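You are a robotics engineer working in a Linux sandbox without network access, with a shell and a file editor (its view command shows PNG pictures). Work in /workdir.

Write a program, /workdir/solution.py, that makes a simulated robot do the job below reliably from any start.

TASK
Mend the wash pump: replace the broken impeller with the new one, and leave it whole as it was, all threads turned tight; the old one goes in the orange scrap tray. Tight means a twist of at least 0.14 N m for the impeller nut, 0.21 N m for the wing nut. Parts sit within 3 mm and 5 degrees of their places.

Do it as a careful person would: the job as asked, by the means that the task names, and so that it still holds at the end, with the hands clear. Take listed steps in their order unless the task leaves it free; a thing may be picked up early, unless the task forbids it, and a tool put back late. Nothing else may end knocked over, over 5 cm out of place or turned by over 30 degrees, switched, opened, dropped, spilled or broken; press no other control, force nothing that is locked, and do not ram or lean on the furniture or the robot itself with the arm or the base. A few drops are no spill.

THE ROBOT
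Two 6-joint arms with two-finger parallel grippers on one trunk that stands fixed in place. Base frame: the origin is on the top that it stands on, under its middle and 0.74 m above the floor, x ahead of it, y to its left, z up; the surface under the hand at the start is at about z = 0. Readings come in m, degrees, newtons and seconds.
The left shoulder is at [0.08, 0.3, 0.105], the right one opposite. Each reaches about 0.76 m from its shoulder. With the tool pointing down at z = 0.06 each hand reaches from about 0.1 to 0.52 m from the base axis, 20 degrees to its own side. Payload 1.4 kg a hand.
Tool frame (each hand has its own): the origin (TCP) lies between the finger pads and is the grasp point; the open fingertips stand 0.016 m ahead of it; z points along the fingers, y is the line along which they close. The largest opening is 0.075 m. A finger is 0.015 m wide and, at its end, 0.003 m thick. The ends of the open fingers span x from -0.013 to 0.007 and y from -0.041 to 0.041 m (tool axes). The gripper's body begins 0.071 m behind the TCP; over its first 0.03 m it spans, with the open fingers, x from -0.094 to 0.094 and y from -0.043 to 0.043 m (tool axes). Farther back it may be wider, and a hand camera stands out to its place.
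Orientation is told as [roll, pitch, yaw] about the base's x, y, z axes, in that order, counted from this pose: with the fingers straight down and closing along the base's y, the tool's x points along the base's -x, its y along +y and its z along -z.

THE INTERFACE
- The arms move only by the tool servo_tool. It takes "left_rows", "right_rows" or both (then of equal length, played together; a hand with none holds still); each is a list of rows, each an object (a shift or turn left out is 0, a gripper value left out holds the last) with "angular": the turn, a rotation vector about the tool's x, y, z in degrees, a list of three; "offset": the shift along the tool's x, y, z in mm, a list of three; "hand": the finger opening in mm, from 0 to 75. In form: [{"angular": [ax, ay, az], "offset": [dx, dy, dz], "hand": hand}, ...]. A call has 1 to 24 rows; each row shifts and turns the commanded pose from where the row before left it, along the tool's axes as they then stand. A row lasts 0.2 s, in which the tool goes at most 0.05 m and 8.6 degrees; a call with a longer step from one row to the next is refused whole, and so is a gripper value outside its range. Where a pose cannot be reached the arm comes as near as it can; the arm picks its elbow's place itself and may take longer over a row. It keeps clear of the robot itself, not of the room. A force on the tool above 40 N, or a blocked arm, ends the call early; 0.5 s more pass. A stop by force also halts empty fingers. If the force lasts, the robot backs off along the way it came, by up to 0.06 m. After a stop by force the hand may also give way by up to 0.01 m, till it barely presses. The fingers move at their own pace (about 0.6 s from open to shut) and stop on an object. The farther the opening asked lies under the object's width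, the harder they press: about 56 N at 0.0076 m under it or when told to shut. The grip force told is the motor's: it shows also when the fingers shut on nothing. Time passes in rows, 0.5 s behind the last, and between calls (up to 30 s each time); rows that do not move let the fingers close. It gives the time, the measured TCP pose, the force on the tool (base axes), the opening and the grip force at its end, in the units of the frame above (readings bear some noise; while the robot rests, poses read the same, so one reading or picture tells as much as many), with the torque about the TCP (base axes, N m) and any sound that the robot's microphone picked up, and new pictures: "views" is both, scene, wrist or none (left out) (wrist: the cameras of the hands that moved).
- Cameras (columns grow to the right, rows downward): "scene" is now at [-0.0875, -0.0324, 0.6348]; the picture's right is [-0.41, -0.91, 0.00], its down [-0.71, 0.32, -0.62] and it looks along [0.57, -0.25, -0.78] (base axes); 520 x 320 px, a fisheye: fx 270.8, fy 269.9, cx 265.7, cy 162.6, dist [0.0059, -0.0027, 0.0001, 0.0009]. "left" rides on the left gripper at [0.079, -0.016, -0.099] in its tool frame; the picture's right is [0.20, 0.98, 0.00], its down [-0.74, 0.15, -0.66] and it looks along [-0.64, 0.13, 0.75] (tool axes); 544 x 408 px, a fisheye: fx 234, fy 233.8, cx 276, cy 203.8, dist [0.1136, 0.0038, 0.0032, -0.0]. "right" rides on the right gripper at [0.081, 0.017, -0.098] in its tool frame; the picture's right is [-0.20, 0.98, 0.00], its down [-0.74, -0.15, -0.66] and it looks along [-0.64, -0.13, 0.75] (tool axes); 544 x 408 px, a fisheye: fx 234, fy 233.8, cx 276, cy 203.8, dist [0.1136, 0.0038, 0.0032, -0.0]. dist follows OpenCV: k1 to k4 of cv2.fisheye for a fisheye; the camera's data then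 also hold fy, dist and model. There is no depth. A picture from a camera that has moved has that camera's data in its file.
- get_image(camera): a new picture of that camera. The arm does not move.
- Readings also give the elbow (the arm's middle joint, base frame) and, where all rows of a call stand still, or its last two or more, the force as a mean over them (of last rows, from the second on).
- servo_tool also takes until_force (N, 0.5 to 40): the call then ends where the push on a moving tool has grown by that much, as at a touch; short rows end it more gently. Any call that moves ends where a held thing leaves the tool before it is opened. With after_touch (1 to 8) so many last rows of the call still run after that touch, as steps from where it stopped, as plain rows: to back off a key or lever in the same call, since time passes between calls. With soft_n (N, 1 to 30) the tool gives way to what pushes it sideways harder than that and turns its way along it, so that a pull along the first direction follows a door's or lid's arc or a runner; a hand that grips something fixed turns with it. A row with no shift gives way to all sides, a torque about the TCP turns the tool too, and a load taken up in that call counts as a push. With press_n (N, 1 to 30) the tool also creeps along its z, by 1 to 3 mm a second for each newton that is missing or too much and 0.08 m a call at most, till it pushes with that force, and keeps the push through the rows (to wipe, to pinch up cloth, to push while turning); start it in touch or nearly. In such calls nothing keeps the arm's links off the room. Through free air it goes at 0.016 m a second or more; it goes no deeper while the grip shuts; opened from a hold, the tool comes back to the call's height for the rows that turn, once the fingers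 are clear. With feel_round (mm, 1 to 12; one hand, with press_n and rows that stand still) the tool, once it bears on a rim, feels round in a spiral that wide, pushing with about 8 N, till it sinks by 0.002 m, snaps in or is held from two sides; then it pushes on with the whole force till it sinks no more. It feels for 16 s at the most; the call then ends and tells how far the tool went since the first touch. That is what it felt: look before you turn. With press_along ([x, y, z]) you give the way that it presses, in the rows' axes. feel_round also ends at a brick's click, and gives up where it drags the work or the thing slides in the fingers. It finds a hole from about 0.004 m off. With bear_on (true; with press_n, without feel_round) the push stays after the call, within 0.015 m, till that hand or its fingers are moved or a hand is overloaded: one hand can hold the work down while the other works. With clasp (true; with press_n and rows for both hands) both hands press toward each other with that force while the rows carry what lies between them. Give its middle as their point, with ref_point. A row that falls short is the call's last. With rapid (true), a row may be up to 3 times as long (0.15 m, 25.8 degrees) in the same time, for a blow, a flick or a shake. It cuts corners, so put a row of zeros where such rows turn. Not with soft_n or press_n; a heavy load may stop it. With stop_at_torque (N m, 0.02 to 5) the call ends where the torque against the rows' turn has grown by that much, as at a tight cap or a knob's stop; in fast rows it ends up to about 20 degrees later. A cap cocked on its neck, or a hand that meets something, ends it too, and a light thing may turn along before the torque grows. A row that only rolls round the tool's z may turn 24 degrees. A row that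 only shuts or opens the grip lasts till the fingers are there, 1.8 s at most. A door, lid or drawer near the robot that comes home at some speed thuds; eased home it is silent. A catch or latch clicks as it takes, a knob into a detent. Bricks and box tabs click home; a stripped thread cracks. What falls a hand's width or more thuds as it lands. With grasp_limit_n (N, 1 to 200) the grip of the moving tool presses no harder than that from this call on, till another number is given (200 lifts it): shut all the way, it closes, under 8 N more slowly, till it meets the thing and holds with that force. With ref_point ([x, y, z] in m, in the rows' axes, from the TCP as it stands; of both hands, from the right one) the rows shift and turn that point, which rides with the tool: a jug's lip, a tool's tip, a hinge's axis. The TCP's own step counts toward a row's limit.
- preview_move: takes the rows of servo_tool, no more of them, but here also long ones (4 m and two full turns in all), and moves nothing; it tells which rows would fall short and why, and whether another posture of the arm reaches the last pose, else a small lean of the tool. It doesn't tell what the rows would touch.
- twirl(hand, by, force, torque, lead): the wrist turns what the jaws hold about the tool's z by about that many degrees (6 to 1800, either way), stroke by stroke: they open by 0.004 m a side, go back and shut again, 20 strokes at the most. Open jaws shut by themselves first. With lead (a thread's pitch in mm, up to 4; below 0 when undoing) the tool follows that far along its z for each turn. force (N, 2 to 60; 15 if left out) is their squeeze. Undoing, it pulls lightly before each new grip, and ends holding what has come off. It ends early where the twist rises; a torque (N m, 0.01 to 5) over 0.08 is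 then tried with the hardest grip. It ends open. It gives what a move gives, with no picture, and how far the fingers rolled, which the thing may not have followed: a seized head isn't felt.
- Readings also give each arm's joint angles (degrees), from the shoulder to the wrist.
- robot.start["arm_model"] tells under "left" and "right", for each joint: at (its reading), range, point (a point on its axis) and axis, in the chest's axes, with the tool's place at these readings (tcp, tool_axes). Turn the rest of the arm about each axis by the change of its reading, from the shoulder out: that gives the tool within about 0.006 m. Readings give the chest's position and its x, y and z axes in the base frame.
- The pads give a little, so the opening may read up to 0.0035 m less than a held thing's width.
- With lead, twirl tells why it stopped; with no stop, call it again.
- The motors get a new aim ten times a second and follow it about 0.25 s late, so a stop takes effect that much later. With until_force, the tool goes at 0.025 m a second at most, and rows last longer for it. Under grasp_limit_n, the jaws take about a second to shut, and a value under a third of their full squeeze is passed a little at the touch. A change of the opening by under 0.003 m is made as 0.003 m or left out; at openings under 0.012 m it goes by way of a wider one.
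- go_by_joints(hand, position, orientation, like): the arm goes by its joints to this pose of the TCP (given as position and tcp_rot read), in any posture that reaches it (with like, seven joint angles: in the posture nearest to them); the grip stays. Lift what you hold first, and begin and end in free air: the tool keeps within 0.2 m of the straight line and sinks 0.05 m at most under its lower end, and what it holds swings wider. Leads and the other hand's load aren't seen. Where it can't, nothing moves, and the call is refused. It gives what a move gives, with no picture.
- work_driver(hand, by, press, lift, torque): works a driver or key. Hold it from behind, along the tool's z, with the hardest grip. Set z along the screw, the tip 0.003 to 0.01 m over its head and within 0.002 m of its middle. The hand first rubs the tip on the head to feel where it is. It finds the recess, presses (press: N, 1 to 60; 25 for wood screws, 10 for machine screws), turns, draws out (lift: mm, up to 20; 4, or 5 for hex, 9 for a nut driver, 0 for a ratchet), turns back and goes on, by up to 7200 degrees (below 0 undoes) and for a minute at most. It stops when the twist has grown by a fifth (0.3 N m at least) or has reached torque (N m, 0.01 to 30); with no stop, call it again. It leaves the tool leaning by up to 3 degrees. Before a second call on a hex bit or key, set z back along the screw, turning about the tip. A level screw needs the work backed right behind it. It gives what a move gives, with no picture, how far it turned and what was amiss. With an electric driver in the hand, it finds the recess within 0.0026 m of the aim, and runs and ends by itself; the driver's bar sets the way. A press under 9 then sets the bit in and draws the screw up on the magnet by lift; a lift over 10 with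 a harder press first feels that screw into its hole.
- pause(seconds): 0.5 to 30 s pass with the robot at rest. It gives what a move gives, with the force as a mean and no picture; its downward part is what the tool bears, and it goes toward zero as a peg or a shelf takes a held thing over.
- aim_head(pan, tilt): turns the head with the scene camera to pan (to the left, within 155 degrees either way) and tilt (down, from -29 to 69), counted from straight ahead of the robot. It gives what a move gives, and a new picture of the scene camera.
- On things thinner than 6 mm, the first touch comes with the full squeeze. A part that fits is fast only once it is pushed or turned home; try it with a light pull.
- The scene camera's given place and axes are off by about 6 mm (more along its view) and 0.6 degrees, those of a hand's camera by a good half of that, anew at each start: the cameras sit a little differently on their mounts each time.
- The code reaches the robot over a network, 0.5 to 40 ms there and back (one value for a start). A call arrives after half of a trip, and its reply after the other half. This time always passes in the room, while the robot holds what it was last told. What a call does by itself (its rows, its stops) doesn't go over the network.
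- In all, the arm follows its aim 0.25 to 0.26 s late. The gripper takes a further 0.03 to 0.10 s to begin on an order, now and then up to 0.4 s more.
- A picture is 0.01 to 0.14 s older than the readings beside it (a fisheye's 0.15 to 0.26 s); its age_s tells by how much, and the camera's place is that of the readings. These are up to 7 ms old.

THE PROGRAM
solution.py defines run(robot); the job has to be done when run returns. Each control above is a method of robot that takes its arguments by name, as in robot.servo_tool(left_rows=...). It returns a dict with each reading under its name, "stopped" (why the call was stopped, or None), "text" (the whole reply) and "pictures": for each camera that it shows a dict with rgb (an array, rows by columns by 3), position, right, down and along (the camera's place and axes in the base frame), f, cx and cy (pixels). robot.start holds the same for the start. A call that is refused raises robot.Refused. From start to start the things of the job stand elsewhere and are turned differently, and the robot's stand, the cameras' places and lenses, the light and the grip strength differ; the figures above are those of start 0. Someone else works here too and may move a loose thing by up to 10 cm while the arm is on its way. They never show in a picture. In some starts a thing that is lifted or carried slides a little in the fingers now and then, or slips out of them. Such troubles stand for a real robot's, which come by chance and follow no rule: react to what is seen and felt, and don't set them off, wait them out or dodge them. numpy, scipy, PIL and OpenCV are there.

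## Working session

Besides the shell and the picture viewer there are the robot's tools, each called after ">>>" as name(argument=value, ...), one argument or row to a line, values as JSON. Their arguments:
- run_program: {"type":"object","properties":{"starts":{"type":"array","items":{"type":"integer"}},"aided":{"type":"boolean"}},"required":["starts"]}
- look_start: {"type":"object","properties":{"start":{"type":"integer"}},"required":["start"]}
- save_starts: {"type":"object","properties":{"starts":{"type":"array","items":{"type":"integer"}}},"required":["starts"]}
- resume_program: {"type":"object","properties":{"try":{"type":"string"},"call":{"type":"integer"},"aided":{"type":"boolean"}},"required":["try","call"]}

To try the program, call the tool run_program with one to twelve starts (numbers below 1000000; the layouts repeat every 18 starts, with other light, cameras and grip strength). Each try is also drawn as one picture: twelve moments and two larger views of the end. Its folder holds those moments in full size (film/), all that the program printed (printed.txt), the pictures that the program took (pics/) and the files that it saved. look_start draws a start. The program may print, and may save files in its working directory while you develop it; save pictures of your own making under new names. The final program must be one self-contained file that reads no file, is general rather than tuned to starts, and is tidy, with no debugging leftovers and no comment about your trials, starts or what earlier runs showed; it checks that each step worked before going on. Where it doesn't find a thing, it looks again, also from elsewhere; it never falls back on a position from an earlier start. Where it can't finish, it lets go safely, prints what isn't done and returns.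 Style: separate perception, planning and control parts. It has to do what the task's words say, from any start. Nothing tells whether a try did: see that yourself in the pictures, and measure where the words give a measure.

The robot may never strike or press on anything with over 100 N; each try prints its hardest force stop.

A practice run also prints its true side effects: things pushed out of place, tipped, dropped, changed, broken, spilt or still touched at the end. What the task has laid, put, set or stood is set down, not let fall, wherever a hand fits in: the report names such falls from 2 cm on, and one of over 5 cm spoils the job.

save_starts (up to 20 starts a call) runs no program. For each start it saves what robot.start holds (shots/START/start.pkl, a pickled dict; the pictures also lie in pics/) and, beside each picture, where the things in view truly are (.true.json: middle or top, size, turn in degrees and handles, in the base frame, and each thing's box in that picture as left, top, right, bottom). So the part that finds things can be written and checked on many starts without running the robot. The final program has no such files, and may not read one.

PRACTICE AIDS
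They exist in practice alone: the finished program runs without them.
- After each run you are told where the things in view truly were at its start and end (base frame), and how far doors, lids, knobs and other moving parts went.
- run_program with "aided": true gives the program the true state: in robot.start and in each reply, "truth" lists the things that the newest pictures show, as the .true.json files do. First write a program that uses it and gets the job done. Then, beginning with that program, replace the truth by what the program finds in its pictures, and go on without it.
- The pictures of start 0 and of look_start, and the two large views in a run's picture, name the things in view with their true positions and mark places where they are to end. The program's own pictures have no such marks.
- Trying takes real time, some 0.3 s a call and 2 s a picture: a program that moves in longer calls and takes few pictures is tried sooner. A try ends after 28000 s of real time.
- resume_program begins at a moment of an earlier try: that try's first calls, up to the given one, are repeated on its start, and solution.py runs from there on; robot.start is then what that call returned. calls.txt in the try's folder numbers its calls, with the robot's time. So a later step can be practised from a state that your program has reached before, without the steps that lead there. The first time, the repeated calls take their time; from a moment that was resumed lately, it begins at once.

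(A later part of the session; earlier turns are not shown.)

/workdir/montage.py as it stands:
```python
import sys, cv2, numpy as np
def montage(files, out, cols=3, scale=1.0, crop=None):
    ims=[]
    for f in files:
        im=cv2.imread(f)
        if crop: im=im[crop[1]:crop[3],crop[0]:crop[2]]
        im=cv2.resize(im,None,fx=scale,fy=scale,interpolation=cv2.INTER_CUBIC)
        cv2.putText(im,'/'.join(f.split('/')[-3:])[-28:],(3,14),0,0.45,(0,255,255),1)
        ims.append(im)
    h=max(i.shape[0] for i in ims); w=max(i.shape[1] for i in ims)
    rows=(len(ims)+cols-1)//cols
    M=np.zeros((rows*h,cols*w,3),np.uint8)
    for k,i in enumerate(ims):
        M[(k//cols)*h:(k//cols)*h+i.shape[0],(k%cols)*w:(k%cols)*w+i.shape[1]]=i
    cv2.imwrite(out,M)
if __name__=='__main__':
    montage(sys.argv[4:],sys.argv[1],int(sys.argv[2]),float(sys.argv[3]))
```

View /workdir/v/m.png

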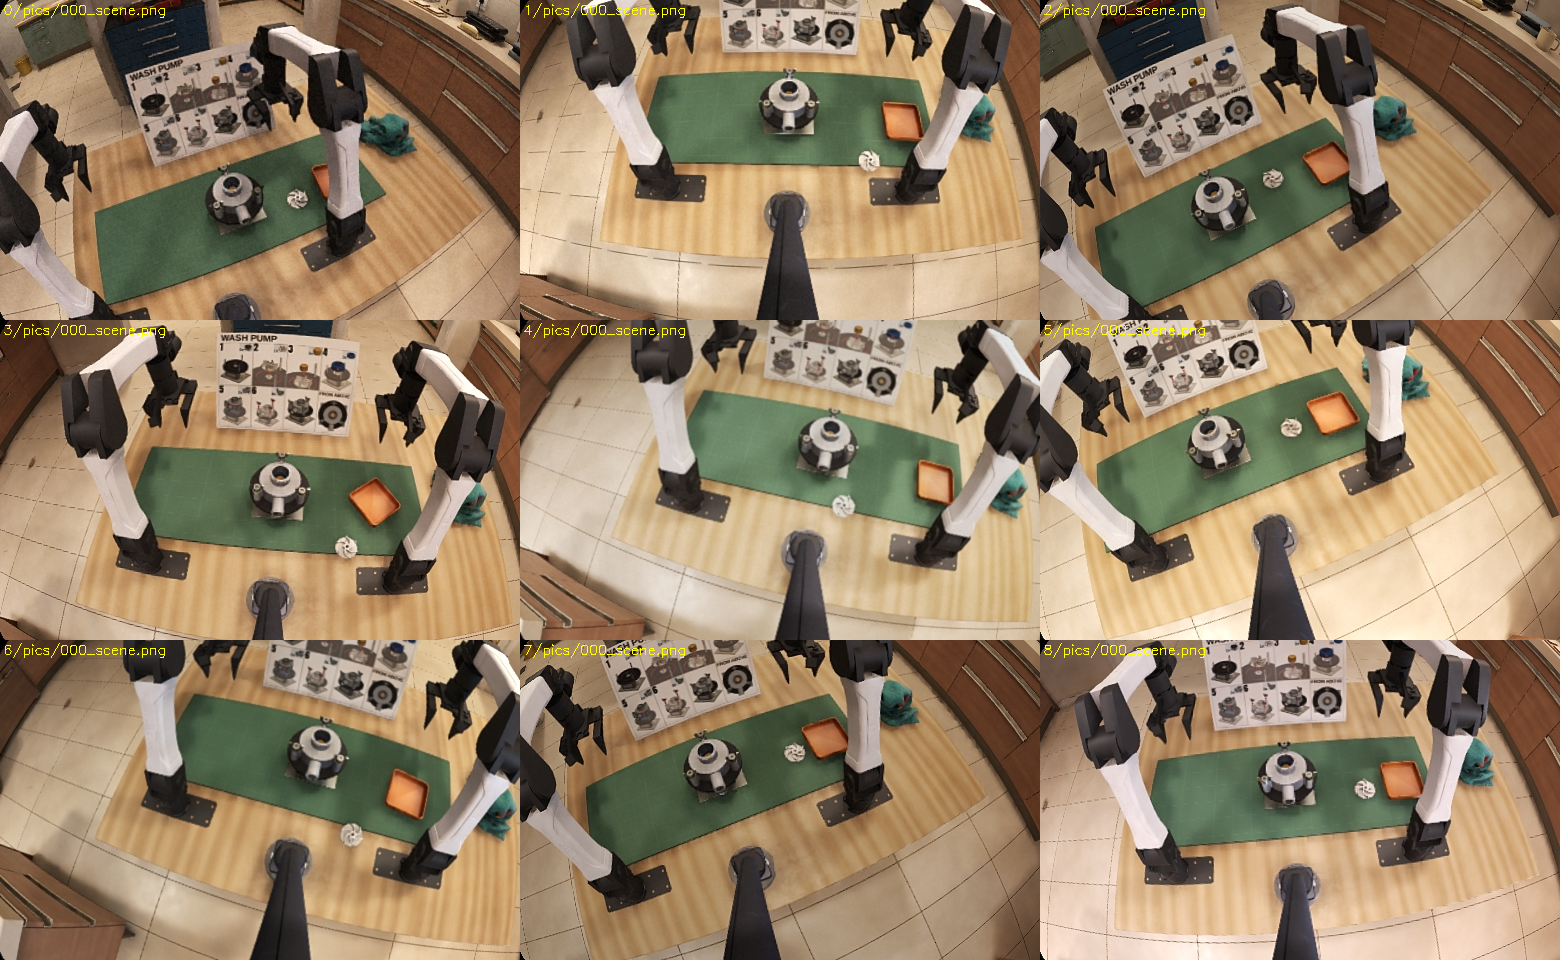

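View /workdir/v/m2.png

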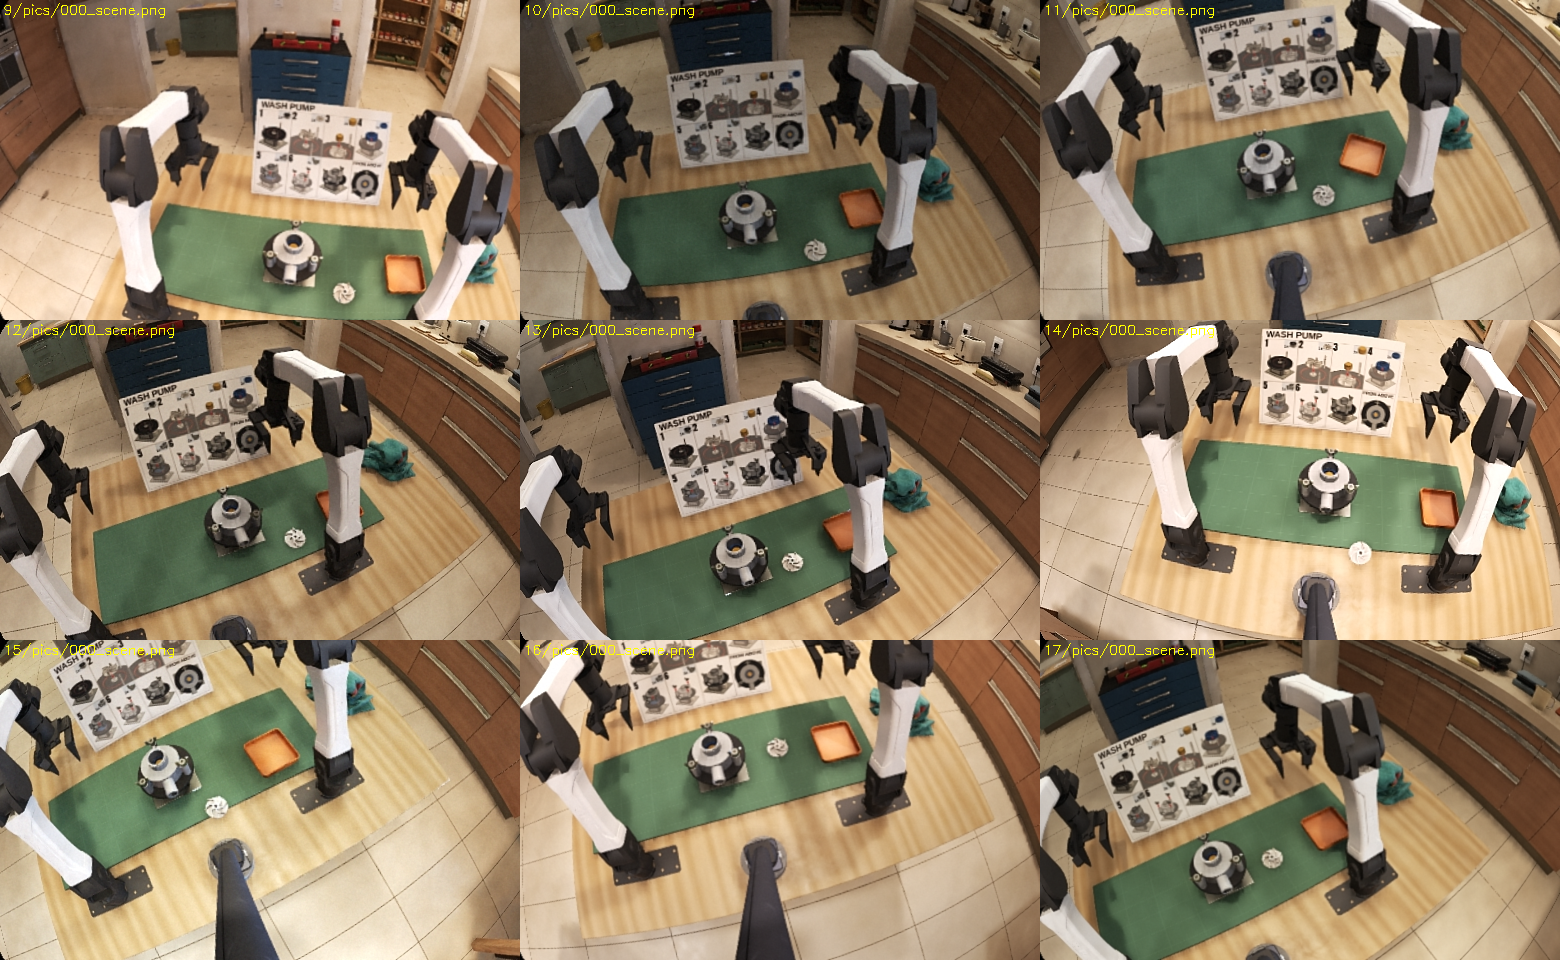

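View /workdir/v/a.png

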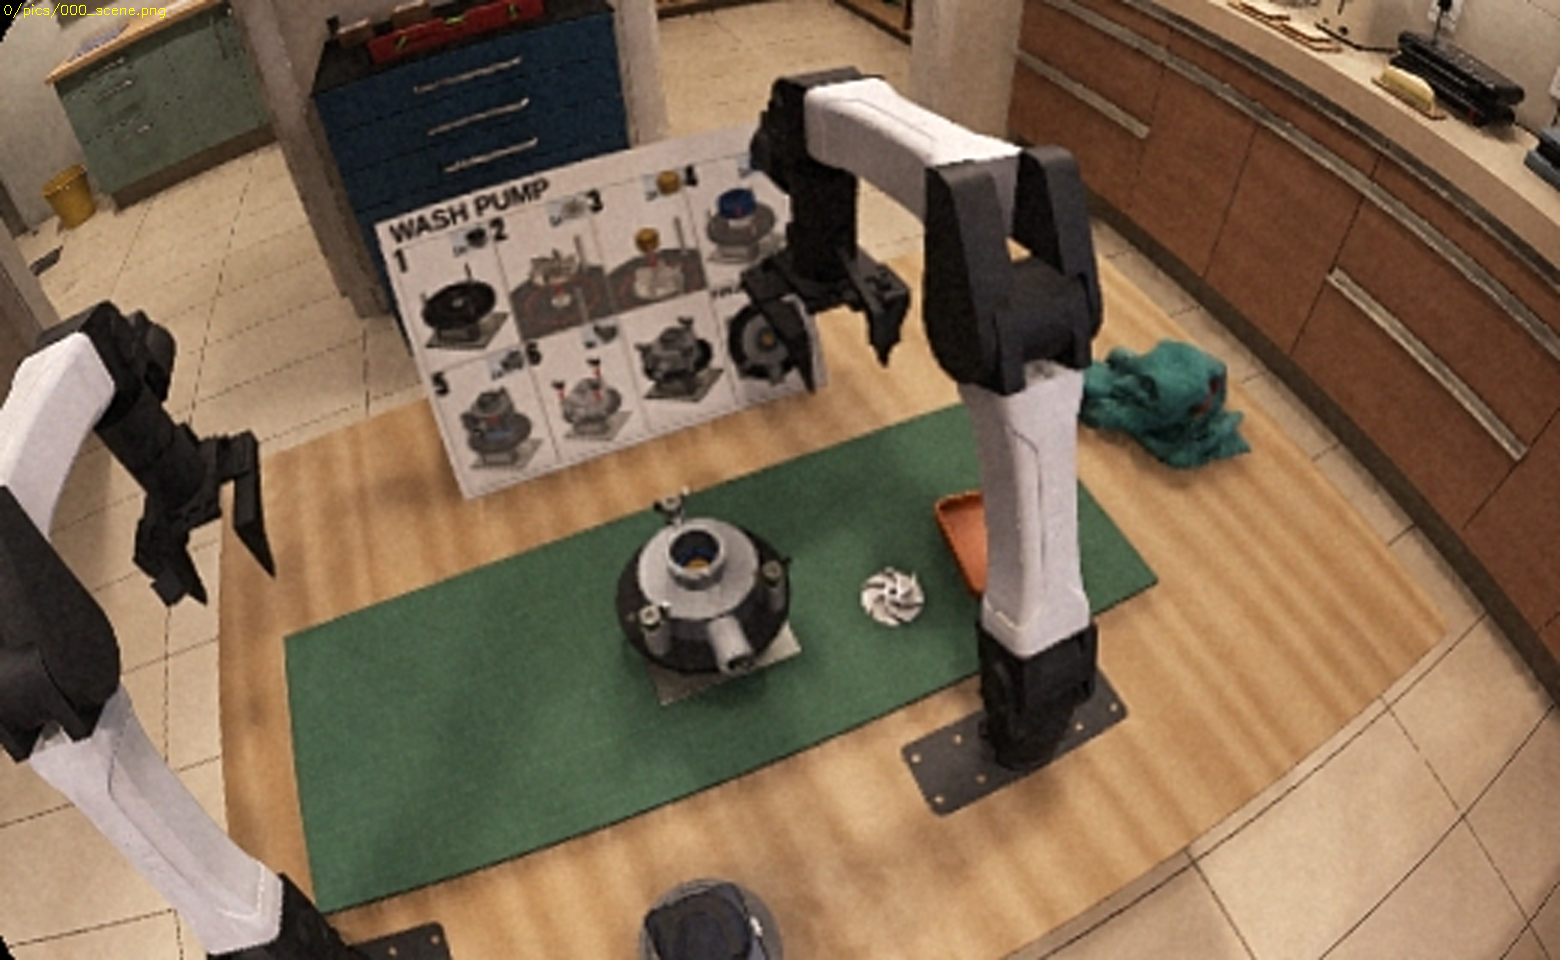

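```bash
cd /workdir; cat > kin.py <<'E'
import numpy as np, pickle
from scipy.spatial.transform import Rotation as Rot
from scipy.optimize import least_squares
R0=np.diag([-1.,1,-1])
def rpy(r): return Rot.from_euler('xyz',r,degrees=True).as_matrix()@R0
class Arm:
    def __init__(s,m,chest):
        s.at=np.array(m['at']); s.range=np.array(m['range']); s.pt=np.array(m['point'])+chest; s.ax=np.array(m['axis'])
        s.tcp=np.array(m['tcp'])+chest; s.R=np.array(m['tool_axes']).T
        s.idx=[0,1,3,4,5,6]
    def fk(s,q):
        R=np.eye(3);t=np.zeros(3)
        for i in s.idx:
            a=s.ax[i]/np.linalg.norm(s.ax[i])
            Ri=Rot.from_rotvec(a*np.radians(q[i]-s.at[i])).as_matrix()
            t=t+R@(s.pt[i]-Ri@s.pt[i]); R=R@Ri
        return R@s.tcp+t,R@s.R
    def ik(s,p,R,q0=None):
        q=s.at.copy() if q0 is None else np.array(q0,float)
        def f(x):
            q[s.idx]=x; pp,RR=s.fk(q)
            return np.r_[(pp-p)*1000,Rot.from_matrix(RR@R.T).as_rotvec()*200]
        r=least_squares(f,q[s.idx].copy()); q[s.idx]=r.x
        return q,np.linalg.norm(r.fun)
if __name__=='__main__':
    d=pickle.load(open('shots/0/start.pkl','rb'))
    A=Arm(d['arm_model']['right'],np.array(d['chest position']))
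    np.set_printoptions(precision=1,suppress=True,linewidth=150)
    for xy in [(0.26,-0.1),(0.26,0),(0.26,0.05),(0.226,0.099),(0.32,0.05),(0.226,-0.149),(0.25,-0.31),(0.136,-0.2),(0.103,-0.129),(0.138,-0.025),(0.36,-0.15)]:
        for z in [0.02,0.08,0.12,0.15,0.18,0.21]:
            print(xy,z,*A.ik(np.array([*xy,z]),rpy([0,0,0])))
E
python3 kin.py
```

```text
(0.26, -0.1) 0.02 [ 39.3  14.1   0.  113.2  52.7  90.   39.3] 9.90206418556996e-13
(0.26, -0.1) 0.08 [ 39.3  10.3   0.  103.6  66.1  90.   39.3] 2.8553395384486136e-13
(0.26, -0.1) 0.12 [39.3  9.4  0.  95.5 75.1 90.  39.3] 7.430117545990975e-14
(0.26, -0.1) 0.15 [39.3  9.7  0.  88.4 81.9 90.  39.3] 2.673741732015373e-13
(0.26, -0.1) 0.18 [39.3 10.8  0.  80.2 89.  90.  39.3] 3.175117295199114e-13
(0.26, -0.1) 0.21 [39.3 12.9  0.  70.5 96.6 90.  39.3] 2.8023211883673307e-13
(0.26, 0) 0.02 [50.9 28.6  0.  92.9 58.6 90.  50.9] 7.019706768648047e-10
(0.26, 0) 0.08 [50.9 25.9  0.  82.9 71.2 90.  50.9] 4.766864495149594e-12
(0.26, 0) 0.12 [50.9 25.8  0.  73.9 80.2 90.  50.9] 3.015503100177434e-12
(0.26, 0) 0.15 [50.9 26.9  0.  65.5 87.6 90.  50.9] 9.143769048413558e-12
(0.26, 0) 0.18 [50.9 29.3  0.  54.8 95.9 90.  50.9] 3.4701493658345306e-10
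(0.26, 0) 0.21 [ 50.9  34.3   0.   39.2 106.5  90.   50.9] 3.331670607939117e-13
(0.26, 0.05) 0.02 [55.1 37.4  0.  78.9 63.8 90.  55.1] 1.2541754406752215e-13
(0.26, 0.05) 0.08 [55.1 35.8  0.  67.7 76.5 90.  55.1] 1.4790354001660927e-13
(0.26, 0.05) 0.12 [55.1 36.8  0.  56.9 86.2 90.  55.1] 1.6247677923894812e-13
(0.26, 0.05) 0.15 [55.1 39.5  0.  45.5 95.1 90.  55.1] 2.1666737545290605e-13
(0.26, 0.05) 0.18 [ 55.1  47.5   0.   23.4 109.1  90.   55.1] 3.294453835176323e-10
(0.26, 0.05) 0.21 [ 55.   48.9   0.   13.7 115.   89.7  55.4] 12.90002144342376
(0.226, 0.099) 0.02 [62.3 43.4  0.  68.8 67.9 90.  62.3] 6.421234222301546e-13
(0.226, 0.099) 0.08 [62.3 42.8  0.  56.  81.2 90.  62.3] 5.581300027970704e-10
(0.226, 0.099) 0.12 [62.3 45.6  0.  41.9 92.5 90.  62.3] 2.320085729228972e-13
(0.226, 0.099) 0.15 [ 62.2  56.5   0.   13.7 109.7  90.   62.3] 0.26736056504583194
(0.226, 0.099) 0.18 [ 62.1  53.1   0.   13.7 110.7  89.7  62.6] 12.756307777469505
(0.226, 0.099) 0.21 [ 62.   49.8   0.   13.7 111.4  89.3  62.9] 26.320832045547135
(0.32, 0.05) 0.02 [49.  46.8  0.  62.7 70.5 90.  49. ] 1.658915358403455e-13
(0.32, 0.05) 0.08 [49.  47.2  0.  48.3 84.4 90.  49. ] 1.4159327110602892e-13
(0.32, 0.05) 0.12 [49.  52.6  0.  29.1 98.3 90.  49. ] 1.0796929455248347e-13
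(0.32, 0.05) 0.15 [ 49.   56.8   0.   13.7 107.9  89.8  49.2] 7.952653552595924
(0.32, 0.05) 0.18 [ 48.8  53.4   0.   13.7 108.9  89.6  49.5] 20.359629005703084
(0.32, 0.05) 0.21 [ 48.7  50.2   0.   13.7 109.6  89.3  49.7] 33.84273761254472
(0.226, -0.149) 0.02 [ 35.7   2.4   0.  126.9  50.7  90.   35.7] 8.733957144949484e-11
(0.226, -0.149) 0.08 [ 35.7  -1.9   0.  116.8  65.1  90.   35.7] 1.6696710782562279e-12
(0.226, -0.149) 0.12 [ 35.7  -2.9   0.  108.6  74.3  90.   35.7] 2.388150072943561e-13
(0.226, -0.149) 0.15 [ 35.7  -2.8   0.  101.6  81.1  90.   35.7] 2.326747365687179e-13
(0.226, -0.149) 0.18 [35.7 -1.8  0.  93.8 88.  90.  35.7] 1.0544080855982691e-13
(0.226, -0.149) 0.21 [35.7 -0.   0.  85.  95.  90.  35.7] 1.2981019116505318e-13
(0.25, -0.31) 0.02 [ -2.5  -2.9   0.  132.2  50.8  90.   -2.5] 2.313567105839792e-12
(0.25, -0.31) 0.08 [ -2.5  -7.3   0.  121.7  65.6  90.   -2.5] 1.605003991915866e-12
(0.25, -0.31) 0.12 [ -2.5  -8.3   0.  113.4  74.9  90.   -2.5] 1.1908082128550017e-12
(0.25, -0.31) 0.15 [ -2.5  -8.    0.  106.4  81.7  90.   -2.5] 9.917594224087518e-13
(0.25, -0.31) 0.18 [-2.5 -7.   0.  98.6 88.4 90.  -2.5] 2.7919277378675756e-13
(0.25, -0.31) 0.21 [-2.5 -5.3  0.  90.  95.3 90.  -2.5] 8.209192178467327e-13
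(0.136, -0.2) 0.02 [ 39.8 -22.2   0.  146.7  55.5  90.   39.8] 4.4104160761531e-12
(0.136, -0.2) 0.08 [ 39.8 -25.8   0.  134.7  71.2  90.   39.8] 3.50742623527414e-10
(0.136, -0.2) 0.12 [ 39.8 -25.9   0.  125.6  80.3  90.   39.8] 1.2546463185972397e-13
(0.136, -0.2) 0.15 [ 39.8 -25.1   0.  118.3  86.8  90.   39.8] 2.4852776275979808e-12
(0.136, -0.2) 0.18 [ 39.8 -23.5   0.  110.4  93.1  90.   39.8] 2.4285528653763447e-13
(0.136, -0.2) 0.21 [ 39.8 -21.3   0.  101.9  99.4  90.   39.8] 9.874330215202961e-10
(0.103, -0.129) 0.02 [ 63.1 -12.9   0.  140.5  52.3  90.   63.1] 8.07751502472382e-10
(0.103, -0.129) 0.08 [ 63.1 -17.1   0.  129.3  67.8  90.   63.1] 2.332693800787095e-13
(0.103, -0.129) 0.12 [ 63.1 -17.7   0.  120.6  77.1  90.   63.1] 5.015324700139067e-13
(0.103, -0.129) 0.15 [ 63.1 -17.2   0.  113.4  83.8  90.   63.1] 2.5702831029011667e-13
(0.103, -0.129) 0.18 [ 63.1 -16.    0.  105.7  90.3  90.   63.1] 1.3218506521125195e-10
(0.103, -0.129) 0.21 [ 63.1 -14.1   0.   97.1  96.9  90.   63.1] 3.675335204732736e-13
(0.138, -0.025) 0.02 [ 66.1  11.1   0.  116.9  51.9  90.   66.1] 5.529742678268789e-10
(0.138, -0.025) 0.08 [ 66.1   7.2   0.  107.3  65.6  90.   66.1] 2.279412752823243e-10
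(0.138, -0.025) 0.12 [66.1  6.2  0.  99.2 74.6 90.  66.1] 1.1546012163267188e-10
(0.138, -0.025) 0.15 [66.1  6.4  0.  92.1 81.4 90.  66.1] 4.29317768013392e-11
(0.138, -0.025) 0.18 [66.1  7.5  0.  84.1 88.5 90.  66.1] 3.121251057972613e-13
(0.138, -0.025) 0.21 [66.1  9.4  0.  74.7 95.9 90.  66.1] 1.9056533400467678e-13
(0.36, -0.15) 0.02 [23.6 26.2  0.  96.4 57.3 90.  23.6] 2.0939900030026984e-12
(0.36, -0.15) 0.08 [23.6 23.3  0.  86.7 70.  90.  23.6] 2.584765556412796e-13
(0.36, -0.15) 0.12 [23.6 23.   0.  78.  79.  90.  23.6] 1.5541540961274103e-13
(0.36, -0.15) 0.15 [23.6 23.9  0.  69.9 86.2 90.  23.6] 1.8984416349500627e-13
(0.36, -0.15) 0.18 [23.6 25.9  0.  60.  94.2 90.  23.6] 2.853035794664112e-12
(0.36, -0.15) 0.21 [ 23.6  29.8   0.   46.5 103.7  90.   23.6] 2.9336958984185555e-13
```

```bash
cd /workdir; mkdir -p dev; cat > dev/base0.py <<'E'
import numpy as np, cv2, pickle, time
from scipy.spatial.transform import Rotation as Rot
np.set_printoptions(precision=4,suppress=True,linewidth=170)
R0=np.diag([-1.,1,-1])
def rpy(r): return Rot.from_euler('xyz',r,degrees=True).as_matrix()@R0
def to_rpy(R): return Rot.from_matrix(R@R0).as_euler('xyz',degrees=True)
LOG=[]
class Hand:
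    def __init__(s,robot,side):
        s.robot=robot; s.side=side; s.upd(robot.start); s.cp,s.cR=s.p.copy(),s.R.copy()
    def upd(s,r):
        s.r=r; s.p=np.array(r[s.side+'_position']); s.R=rpy(r[s.side+'_tcp_rot']); s.q=np.array(r[s.side+'_joint angles'])
        s.F=np.array(r[s.side+'_wrist_force']); s.T=np.array(r[s.side+'_wrist_torque']); s.open=r[s.side+'_opening']; s.gf=r[s.side+'_grasp_force']
    def show(s,tag=''):
        print(f"[{s.r['t']:.1f}] {tag} {s.side} p{s.p*1000} rpy{to_rpy(s.R).round(1)} cmd-p{((s.cp-s.p)*1000).round(1)} cmd-R{np.degrees(Rot.from_matrix(s.cR@s.R.T).as_rotvec()).round(1)} F{s.F} T{s.T} open {s.open} gf {s.gf} q{s.q} stop={s.r['stopped']}")
    def rows_to(s,p,R,step=0.03,astep=7,hand=None):
        n=max(1,int(np.ceil(np.linalg.norm(p-s.cp)/step)),int(np.ceil(np.degrees(Rot.from_matrix(s.cR.T@R).magnitude())/astep)))
        rv=Rot.from_matrix(s.cR.T@R).as_rotvec()/n; dp=(p-s.cp)/n; Rk=s.cR.copy(); rows=[]
        for k in range(n):
            row={'offset':(Rk.T@dp*1000).tolist(),'angular':np.degrees(rv).tolist()}
            if hand is not None: row['hand']=hand
            rows.append(row); Rk=Rk@Rot.from_rotvec(rv).as_matrix()
        return rows
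    def servo(s,rows,**kw):
        r=s.robot.servo_tool(**{s.side+'_rows':rows},**kw); s.upd(r); return r
    def go(s,p,R,step=0.03,astep=7,hand=None,still=1,**kw):
        p=np.array(p,float); rows=s.rows_to(p,R,step,astep,hand)+[{}]*still
        while rows:
            r=s.servo(rows[:24],**kw); rows=rows[24:]
        s.cp,s.cR=p.copy(),R.copy(); return r
    def pic(s,tag):
        r=s.robot.get_image(camera=s.side); pic=r['pictures'][s.side]
        LOG.append(dict(tag=tag,side=s.side,pic=pic,p=s.p.copy(),R=s.R.copy(),q=s.q.copy(),open=s.open,truth=r.get('truth')))
        return pic
def dump(): pickle.dump(LOG,open('log.pkl','wb'))
E
cat > dev/t1.py <<'E'
def run(robot):
    L=Hand(robot,'left'); Rr=Hand(robot,'right')
    try:
        Rr.go([0.36,-0.30,0.22],rpy([0,-30,0])); Rr.show('up')
        Rr.go([0.42,-0.22,0.20],rpy([0,-35,0])); Rr.show('leaf'); Rr.pic('leaf1')
        Rr.go([0.44,-0.14,0.20],rpy([0,-35,0])); Rr.show('leaf'); Rr.pic('leaf2')
        Rr.go([0.44,-0.03,0.20],rpy([0,-35,10])); Rr.show('leaf'); Rr.pic('leaf3')
        Rr.go([0.44,-0.03,0.27],rpy([0,-40,10])); Rr.show('leaf'); Rr.pic('leaf3')
        Rr.go([0.44,-0.14,0.27],rpy([0,-40,0])); Rr.show('leaf'); Rr.pic('leaf3')
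        Rr.go([0.44,-0.24,0.27],rpy([0,-40,0])); Rr.show('leaf'); Rr.pic('leaf3')
        Rr.go([0.26,-0.1,0.20],rpy([0,-15,45])); Rr.show('pump'); Rr.pic('pump')
        Rr.go([0.26,-0.1,0.17],rpy([0,0,45])); Rr.show('pump'); Rr.pic('pump')
        Rr.go([0.26,-0.1,0.17],rpy([0,0,0])); Rr.show('pump'); Rr.pic('pump')
        Rr.go([0.26,-0.1,0.17],rpy([0,0,-60])); Rr.show('pump'); Rr.pic('pump')
        Rr.go([0.26,-0.1,0.17],rpy([0,0,100])); Rr.show('pump'); Rr.pic('pump')
        Rr.go([0.26,-0.1,0.17],rpy([0,0,150])); Rr.show('pump'); Rr.pic('pump')
        Rr.go([0.222,-0.261,0.17],rpy([0,0,30])); Rr.show('imp'); Rr.pic('imp')
        Rr.go([0.222,-0.261,0.05],rpy([0,0,30])); Rr.show('imp'); Rr.pic('imp')
        Rr.go([0.21,-0.261,0.035],rpy([0,0,30])); Rr.show('imp'); Rr.pic('imp')
        Rr.go([0.21,-0.261,0.06],rpy([0,0,30]),hand=0); Rr.show('imp'); Rr.pic('imp')
        Rr.go([0.21,-0.261,0.06],rpy([0,0,30]),hand=20); Rr.show('imp'); Rr.pic('imp')
        Rr.go([0.21,-0.261,0.06],rpy([0,0,30]),hand=40); Rr.show('imp'); Rr.pic('imp')
        print(Rr.r['text'])
    finally: dump()
E
cat dev/base0.py dev/t1.py > solution.py
```

```text
(no output)
```

>>> run_program(
  starts=[0],
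  aided=true,
)

```text
start 0: the program ran to its end; ended at 38 s after 37 calls; force stops 0; side effects: none; picture: runs/002_start0/film.png
truly, at the start (base frame, m): new impeller middle [0.222, -0.261, 0.015], turned 57.0 degrees; guide ring middle [0.26, -0.1, 0.091], turned -90.0 degrees; pump housing middle [0.253, -0.1, 0.104], turned -90.0 degrees; wing nut middle [0.32, -0.1, 0.12], turned -90.0 degrees; wing nut middle [0.226, -0.051, 0.12], turned -90.0 degrees; wing nut middle [0.226, -0.149, 0.12], turned -90.0 degrees; scrap top [0.229, -0.386, 0.012], turned 171.0 degrees; orange scrap tray middle [0.229, -0.386, 0.019], turned 171.0 degrees; wash pump motor middle [0.26, -0.1, 0.065], turned -90.0 degrees; pump leaflet middle [0.602, -0.124, 0.133], turned -90.0 degrees; green parts board middle [0.27, -0.1, 0.004], turned -90.0 degrees; teal t-shirt middle [0.311, -0.667, 0.032], its own corners (two of the hem, then the upper outer ends) [[0.315, -0.746, 0.001], [0.307, -0.674, 0.001], [0.409, -0.618, 0.001], [0.234, -0.722, 0.001]], the middle of its top edge [0.333, -0.583, 0.005], 21% lying open
truly, at the end (base frame, m): new impeller middle [0.222, -0.261, 0.015], turned 57.0 degrees; guide ring middle [0.26, -0.1, 0.091], turned -90.0 degrees; pump housing middle [0.253, -0.1, 0.104], turned -90.0 degrees; wing nut middle [0.32, -0.1, 0.12], turned -90.0 degrees; wing nut middle [0.226, -0.051, 0.12], turned -90.0 degrees; wing nut middle [0.226, -0.149, 0.12], turned -90.0 degrees; scrap top [0.229, -0.386, 0.012], turned 171.0 degrees; orange scrap tray middle [0.229, -0.386, 0.019], turned 171.0 degrees; wash pump motor middle [0.26, -0.1, 0.065], turned -90.0 degrees; green parts board middle [0.27, -0.1, 0.004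], turned -90.0 degrees; pump leaflet middle [0.602, -0.124, 0.133], turned -90.0 degrees; teal t-shirt middle [0.311, -0.667, 0.032], its own corners (two of the hem, then the upper outer ends) [[0.315, -0.746, 0.001], [0.307, -0.674, 0.001], [0.409, -0.618, 0.001], [0.234, -0.722, 0.001]], the middle of its top edge [0.333, -0.583, 0.005], 21% lying open
-0.3  0.2] F[0.8 2.4 1.5] T[ 0.02 -0.02 -0.01] open 0.075 gf 0.1 q[ 51.6   9.6   0.   84.1  86.7  89.9 -48.2] stop=None
[27.2] pump right p[ 260.5 -100.4  169.6] rpy[  0.3  -0.1 149.5] cmd-p[-0.5  0.4  0.4] cmd-R[ 0.2 -0.2  0.5] F[1.2 1.2 1.4] T[-0.01 -0.01 -0.02] open 0.075 gf 0.0 q[ 53.7   1.6   0.   92.8  85.9  89.9 -95.8] stop=None
[31.6] imp right p[ 223.3 -260.7  170.8] rpy[-0.1 -0.4 30.5] cmd-p[-1.3 -0.3 -0.8] cmd-R[-0.1  0.4 -0.5] F[1.4 0.4 0.8] T[ 0.   -0.04  0.04] open 0.075 gf 0.1 q[ 17.  -12.8   0.  105.4  87.   90.  -13.5] stop=None
[33.4] imp right p[ 221.2 -260.7   50. ] rpy[ 0.  -0.1 30.1] cmd-p[ 0.8 -0.3  0. ] cmd-R[-0.1  0.1 -0.1] F[-0.9 -0.3  1.3] T[-0.02  0.01 -0.01] open 0.075 gf 0.2 q[ 17.1 -11.6   0.  132.2  59.3  90.  -13. ] stop=None
[34.2] imp right p[ 214.  -261.    40.3] rpy[-0.   0.2 30.3] cmd-p[-4.   0.  -5.3] cmd-R[ 0.1 -0.2 -0.3] F[1.1 0.1 0.8] T[-0.01  0.01  0.05] open 0.075 gf 0.1 q[ 17.7 -12.3   0.  135.1  57.4  90.  -12.6] stop=None
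[35.2] imp right p[ 215.2 -260.4   65. ] rpy[-0.   0.2 30.3] cmd-p[-5.2 -0.6 -5. ] cmd-R[ 0.1 -0.2 -0.3] F[ 0.3  0.  -0.3] T[ 0.   -0.02  0.02] open 0.0 gf 43.4 q[ 17.8 -13.6   0.  130.3  63.5  90.  -12.5] stop=None
[36.4] imp right p[ 215.4 -260.5   64.9] rpy[ 0.   0.2 30.1] cmd-p[-5.4 -0.5 -4.9] cmd-R[ 0.1 -0.2 -0.1] F[-0.3 -0.8  0. ] T[-0.01  0.    0.01] open 0.0201 gf 0.0 q[ 17.7 -13.6   0.  130.3  63.4  90.  -12.4] stop=None
[37.5] imp right p[ 215.5 -260.5   65.3] rpy[ 0.   0.2 30.1] cmd-p[-5.5 -0.5 -5.3] cmd-R[ 0.1 -0.2 -0.1] F[ 0.2 -0.3 -1.6] T[ 0.02 -0.01 -0.02] open 0.0399 gf 0.0 q[ 17.7 -13.6   0.  130.2  63.5  90.  -12.5] stop=None
t: 37.5
left_position: [0.3969, 0.2972, 0.1324]
left_tcp_rot: [-0.4, 0.2, 0.3]
left_wrist_force: [-0.2, -0.9, 0.1]
left_mean force: [0.15, -0.2, -0.14]
left_wrist_torque: [0.02, 0.03, 0.03]
left_opening: 0.075
left_grasp_force: 0.0
left_joint angles: [0.2, 24.8, 0.0, 72.6, 82.7, 89.6, 0.5]
left_elbow: [0.1911, 0.2992, 0.3448]
right_position: [0.2155, -0.2605, 0.0653]
right_tcp_rot: [0.0, 0.2, 30.1]
right_wrist_force: [0.2, -0.3, -1.6]
right_mean force: [-0.36, -0.12, -0.95]
right_wrist_torque: [0.02, -0.01, -0.02]
right_opening: 0.0399
right_grasp_force: 0.0
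right_joint angles: [17.7, -13.6, 0.0, 130.2, 63.5, 90.0, -12.5]
right_elbow: [0.02, -0.3131, 0.362]
right joints allow a turn about the tool's z of: [140.0, -110.0]
chest position: [0.0001, 0.0001, 0.105]
chest axes: [[1.0, 0.0, 0.0], [0.0, 1.0, 0.0], [0.0, 0.0, 1.0]]
head pan, tilt: [-24.1, 51.3]
```

```bash
cd /workdir; ls runs/* runs/*/pics; cat runs/002_start0/printed.txt | cut -c1-260 | head -22; cat runs/002_start0/calls.txt | head -8; python3 montage.py v/m.png 3 1 $(ls runs/002_start0/pics/*right.png | head -10 | tail -9);  python3 montage.py v/m2.png 3 1 $(ls runs/002_start0/pics/*right.png | tail -9)
```

```text
runs/002_start0:
calls.txt
film
film.png
log.pkl
pics
printed.txt
solution.py

runs/002_start0/pics:
000_left.json
000_left.png
000_right.json
000_right.png
000_scene.json
000_scene.png
003_right.json
003_right.png
005_right.json
005_right.png
008_right.json
008_right.png
010_right.json
010_right.png
012_right.json
012_right.png
014_right.json
014_right.png
017_right.json
017_right.png
019_right.json
019_right.png
021_right.json
021_right.png
024_right.json
024_right.png
027_right.json
027_right.png
029_right.json
029_right.png
032_right.json
032_right.png
034_right.json
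034_right.png
036_right.json
036_right.png
038_right.json
038_right.png
040_right.json
040_right.png
043_right.json
043_right.png
[1.8] up right p[ 359.1 -300.   219.2] rpy[  0.3 -29.3  -0.2] cmd-p[0.9 0.  0.8] cmd-R[-0.3 -0.7  0.1] F[2.3 0.7 1.1] T[0.02 0.05 0.01] open 0.075 gf 0.0 q[-0.1 -8.3  0.  92.6 66.4 89.8  0.1] stop=None
[3.3] leaf right p[ 417.8 -220.8  200. ] rpy[ -0.1 -34.7   0.3] cmd-p[2.2 0.8 0. ] cmd-R[ 0.1 -0.3 -0.2] F[-0.5 -0.3  0.7] T[ 0.01  0.01 -0.01] open 0.075 gf 0.1 q[14.8  0.4  0.  91.  54.8 98.3 12. ] stop=None
[4.7] leaf right p[ 439.6 -139.7  200.5] rpy[  0.3 -35.2   0.3] cmd-p[ 0.4 -0.3 -0.5] cmd-R[-0.2  0.2 -0.5] F[-2.2 -0.8 -1.7] T[ 0.01 -0.01  0.  ] open 0.075 gf 0.1 q[ 26.4  11.4   0.   78.5  57.5 104.4  21.8] stop=None
[6.3] leaf right p[439.8 -29.5 200.3] rpy[  0.2 -35.2  10.1] cmd-p[ 0.2 -0.5 -0.3] cmd-R[-0.2  0.2 -0.2] F[-2.6 -2.2 -2.3] T[ 0.04 -0.03  0.03] open 0.075 gf 0.0 q[ 39.   25.8   0.   59.1  63.3 106.   24.3] stop=None
[7.7] leaf right p[440.6 -28.4 269.7] rpy[  0.3 -40.    9.8] cmd-p[-0.6 -1.6  0.3] cmd-R[-0.2 -0.   0. ] F[-1.9 -2.  -1.2] T[ 0.03  0.   -0.01] open 0.075 gf 0.0 q[ 39.9  32.3   0.   33.   78.6 108.5  23.9] stop=None
[9.3] leaf right p[ 439.7 -139.9  268.2] rpy[ -0.3 -39.7  -0. ] cmd-p[ 0.3 -0.1  1.8] cmd-R[ 0.2 -0.3  0.2] F[2.3 1.  1.4] T[ 0.01  0.04 -0.04] open 0.075 gf 0.1 q[ 27.6  13.7   0.   61.   69.1 107.5  21.9] stop=None
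[10.9] leaf right p[ 439.4 -240.7  268.8] rpy[ -0.3 -39.7  -0.3] cmd-p[0.6 0.7 1.2] cmd-R[ 0.2 -0.3  0.5] F[0.  0.  1.8] T[-0.01  0.03 -0.04] open 0.075 gf 0.1 q[11.1  4.7  0.  72.2 64.1 97.6  8.8] stop=None
[13.2] pump right p[260.6 -99.5 199.7] rpy[ -0.1 -15.4  44.7] cmd-p[-0.6 -0.5  0.3] cmd-R[-0.2  0.4  0.3] F[-1.1 -1.6 -0.9] T[ 0.   -0.01 -0.02] open 0.075 gf 0.0 q[45.   0.2  0.  86.5 77.9 90.2  0.3] stop=None
[14.6] pump right p[260.1 -99.6 170. ] rpy[-0.1 -0.3 45. ] cmd-p[-0.1 -0.4  0. ] cmd-R[-0.1  0.3  0. ] F[-1.7 -1.5 -1.3] T[ 0.   -0.02 -0.01] open 0.075 gf 0.0 q[45.1 12.8  0.  80.  86.9 90.1  0.1] stop=None
[16.8] pump right p[260.1 -99.8 169.3] rpy[-0.1  0.3  0.6] cmd-p[-0.1 -0.2  0.7] cmd-R[ 0.1 -0.3 -0.6] F[1.8 1.6 1.8] T[-0.02  0.01  0.03] open 0.075 gf 0.1 q[39.4 10.7  0.  82.7 86.9 89.9 38.8] stop=None
[19.4] pump right p[259.9 -99.9 169.2] rpy[ -0.3   0.1 -59.8] cmd-p[ 0.1 -0.1  0.8] cmd-R[ 0.1 -0.3 -0.2] F[1.1 0.8 1. ] T[ 0.   -0.04  0.03] open 0.075 gf 0.0 q[36.   1.5  0.  93.  85.8 89.9 95.9] stop=None
[24.8] pump right p[260.2 -99.6 169.5] rpy[ 0.3  0.1 99.8] cmd-p[-0.2 -0.4  0.5] cmd-R[ 0.2 -0.3  0.2] F[0.8 2.4 1.5] T[ 0.02 -0.02 -0.01] open 0.075 gf 0.1 q[ 51.6   9.6   0.   84.1  86.7  89.9 -48.2] stop=None
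[27.2] pump right p[ 260.5 -100.4  169.6] rpy[  0.3  -0.1 149.5] cmd-p[-0.5  0.4  0.4] cmd-R[ 0.2 -0.2  0.5] F[1.2 1.2 1.4] T[-0.01 -0.01 -0.02] open 0.075 gf 0.0 q[ 53.7   1.6   0.   92.8  85.9  89.9 -95.8] stop=None
[31.6] imp right p[ 223.3 -260.7  170.8] rpy[-0.1 -0.4 30.5] cmd-p[-1.3 -0.3 -0.8] cmd-R[-0.1  0.4 -0.5] F[1.4 0.4 0.8] T[ 0.   -0.04  0.04] open 0.075 gf 0.1 q[ 17.  -12.8   0.  105.4  87.   90.  -13.5] stop=None
[33.4] imp right p[ 221.2 -260.7   50. ] rpy[ 0.  -0.1 30.1] cmd-p[ 0.8 -0.3  0. ] cmd-R[-0.1  0.1 -0.1] F[-0.9 -0.3  1.3] T[-0.02  0.01 -0.01] open 0.075 gf 0.2 q[ 17.1 -11.6   0.  132.2  59.3  90.  -13. ] stop=None
[34.2] imp right p[ 214.  -261.    40.3] rpy[-0.   0.2 30.3] cmd-p[-4.   0.  -5.3] cmd-R[ 0.1 -0.2 -0.3] F[1.1 0.1 0.8] T[-0.01  0.01  0.05] open 0.075 gf 0.1 q[ 17.7 -12.3   0.  135.1  57.4  90.  -12.6] stop=None
[35.2] imp right p[ 215.2 -260.4   65. ] rpy[-0.   0.2 30.3] cmd-p[-5.2 -0.6 -5. ] cmd-R[ 0.1 -0.2 -0.3] F[ 0.3  0.  -0.3] T[ 0.   -0.02  0.02] open 0.0 gf 43.4 q[ 17.8 -13.6   0.  130.3  63.5  90.  -12.5] stop=None
[36.4] imp right p[ 215.4 -260.5   64.9] rpy[ 0.   0.2 30.1] cmd-p[-5.4 -0.5 -4.9] cmd-R[ 0.1 -0.2 -0.1] F[-0.3 -0.8  0. ] T[-0.01  0.    0.01] open 0.0201 gf 0.0 q[ 17.7 -13.6   0.  130.3  63.4  90.  -12.4] stop=None
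[37.5] imp right p[ 215.5 -260.5   65.3] rpy[ 0.   0.2 30.1] cmd-p[-5.5 -0.5 -5.3] cmd-R[ 0.1 -0.2 -0.1] F[ 0.2 -0.3 -1.6] T[ 0.02 -0.01 -0.02] open 0.0399 gf 0.0 q[ 17.7 -13.6   0.  130.2  63.5  90.  -12.5] stop=None
t: 37.5
left_position: [0.3969, 0.2972, 0.1324]
left_tcp_rot: [-0.4, 0.2, 0.3]
1 1.8 s servo_tool
2 3.3 s servo_tool
3 3.3 s get_image
4 4.7 s servo_tool
5 4.7 s get_image
6 6.3 s servo_tool
7 6.3 s get_image
8 7.7 s servo_tool
```

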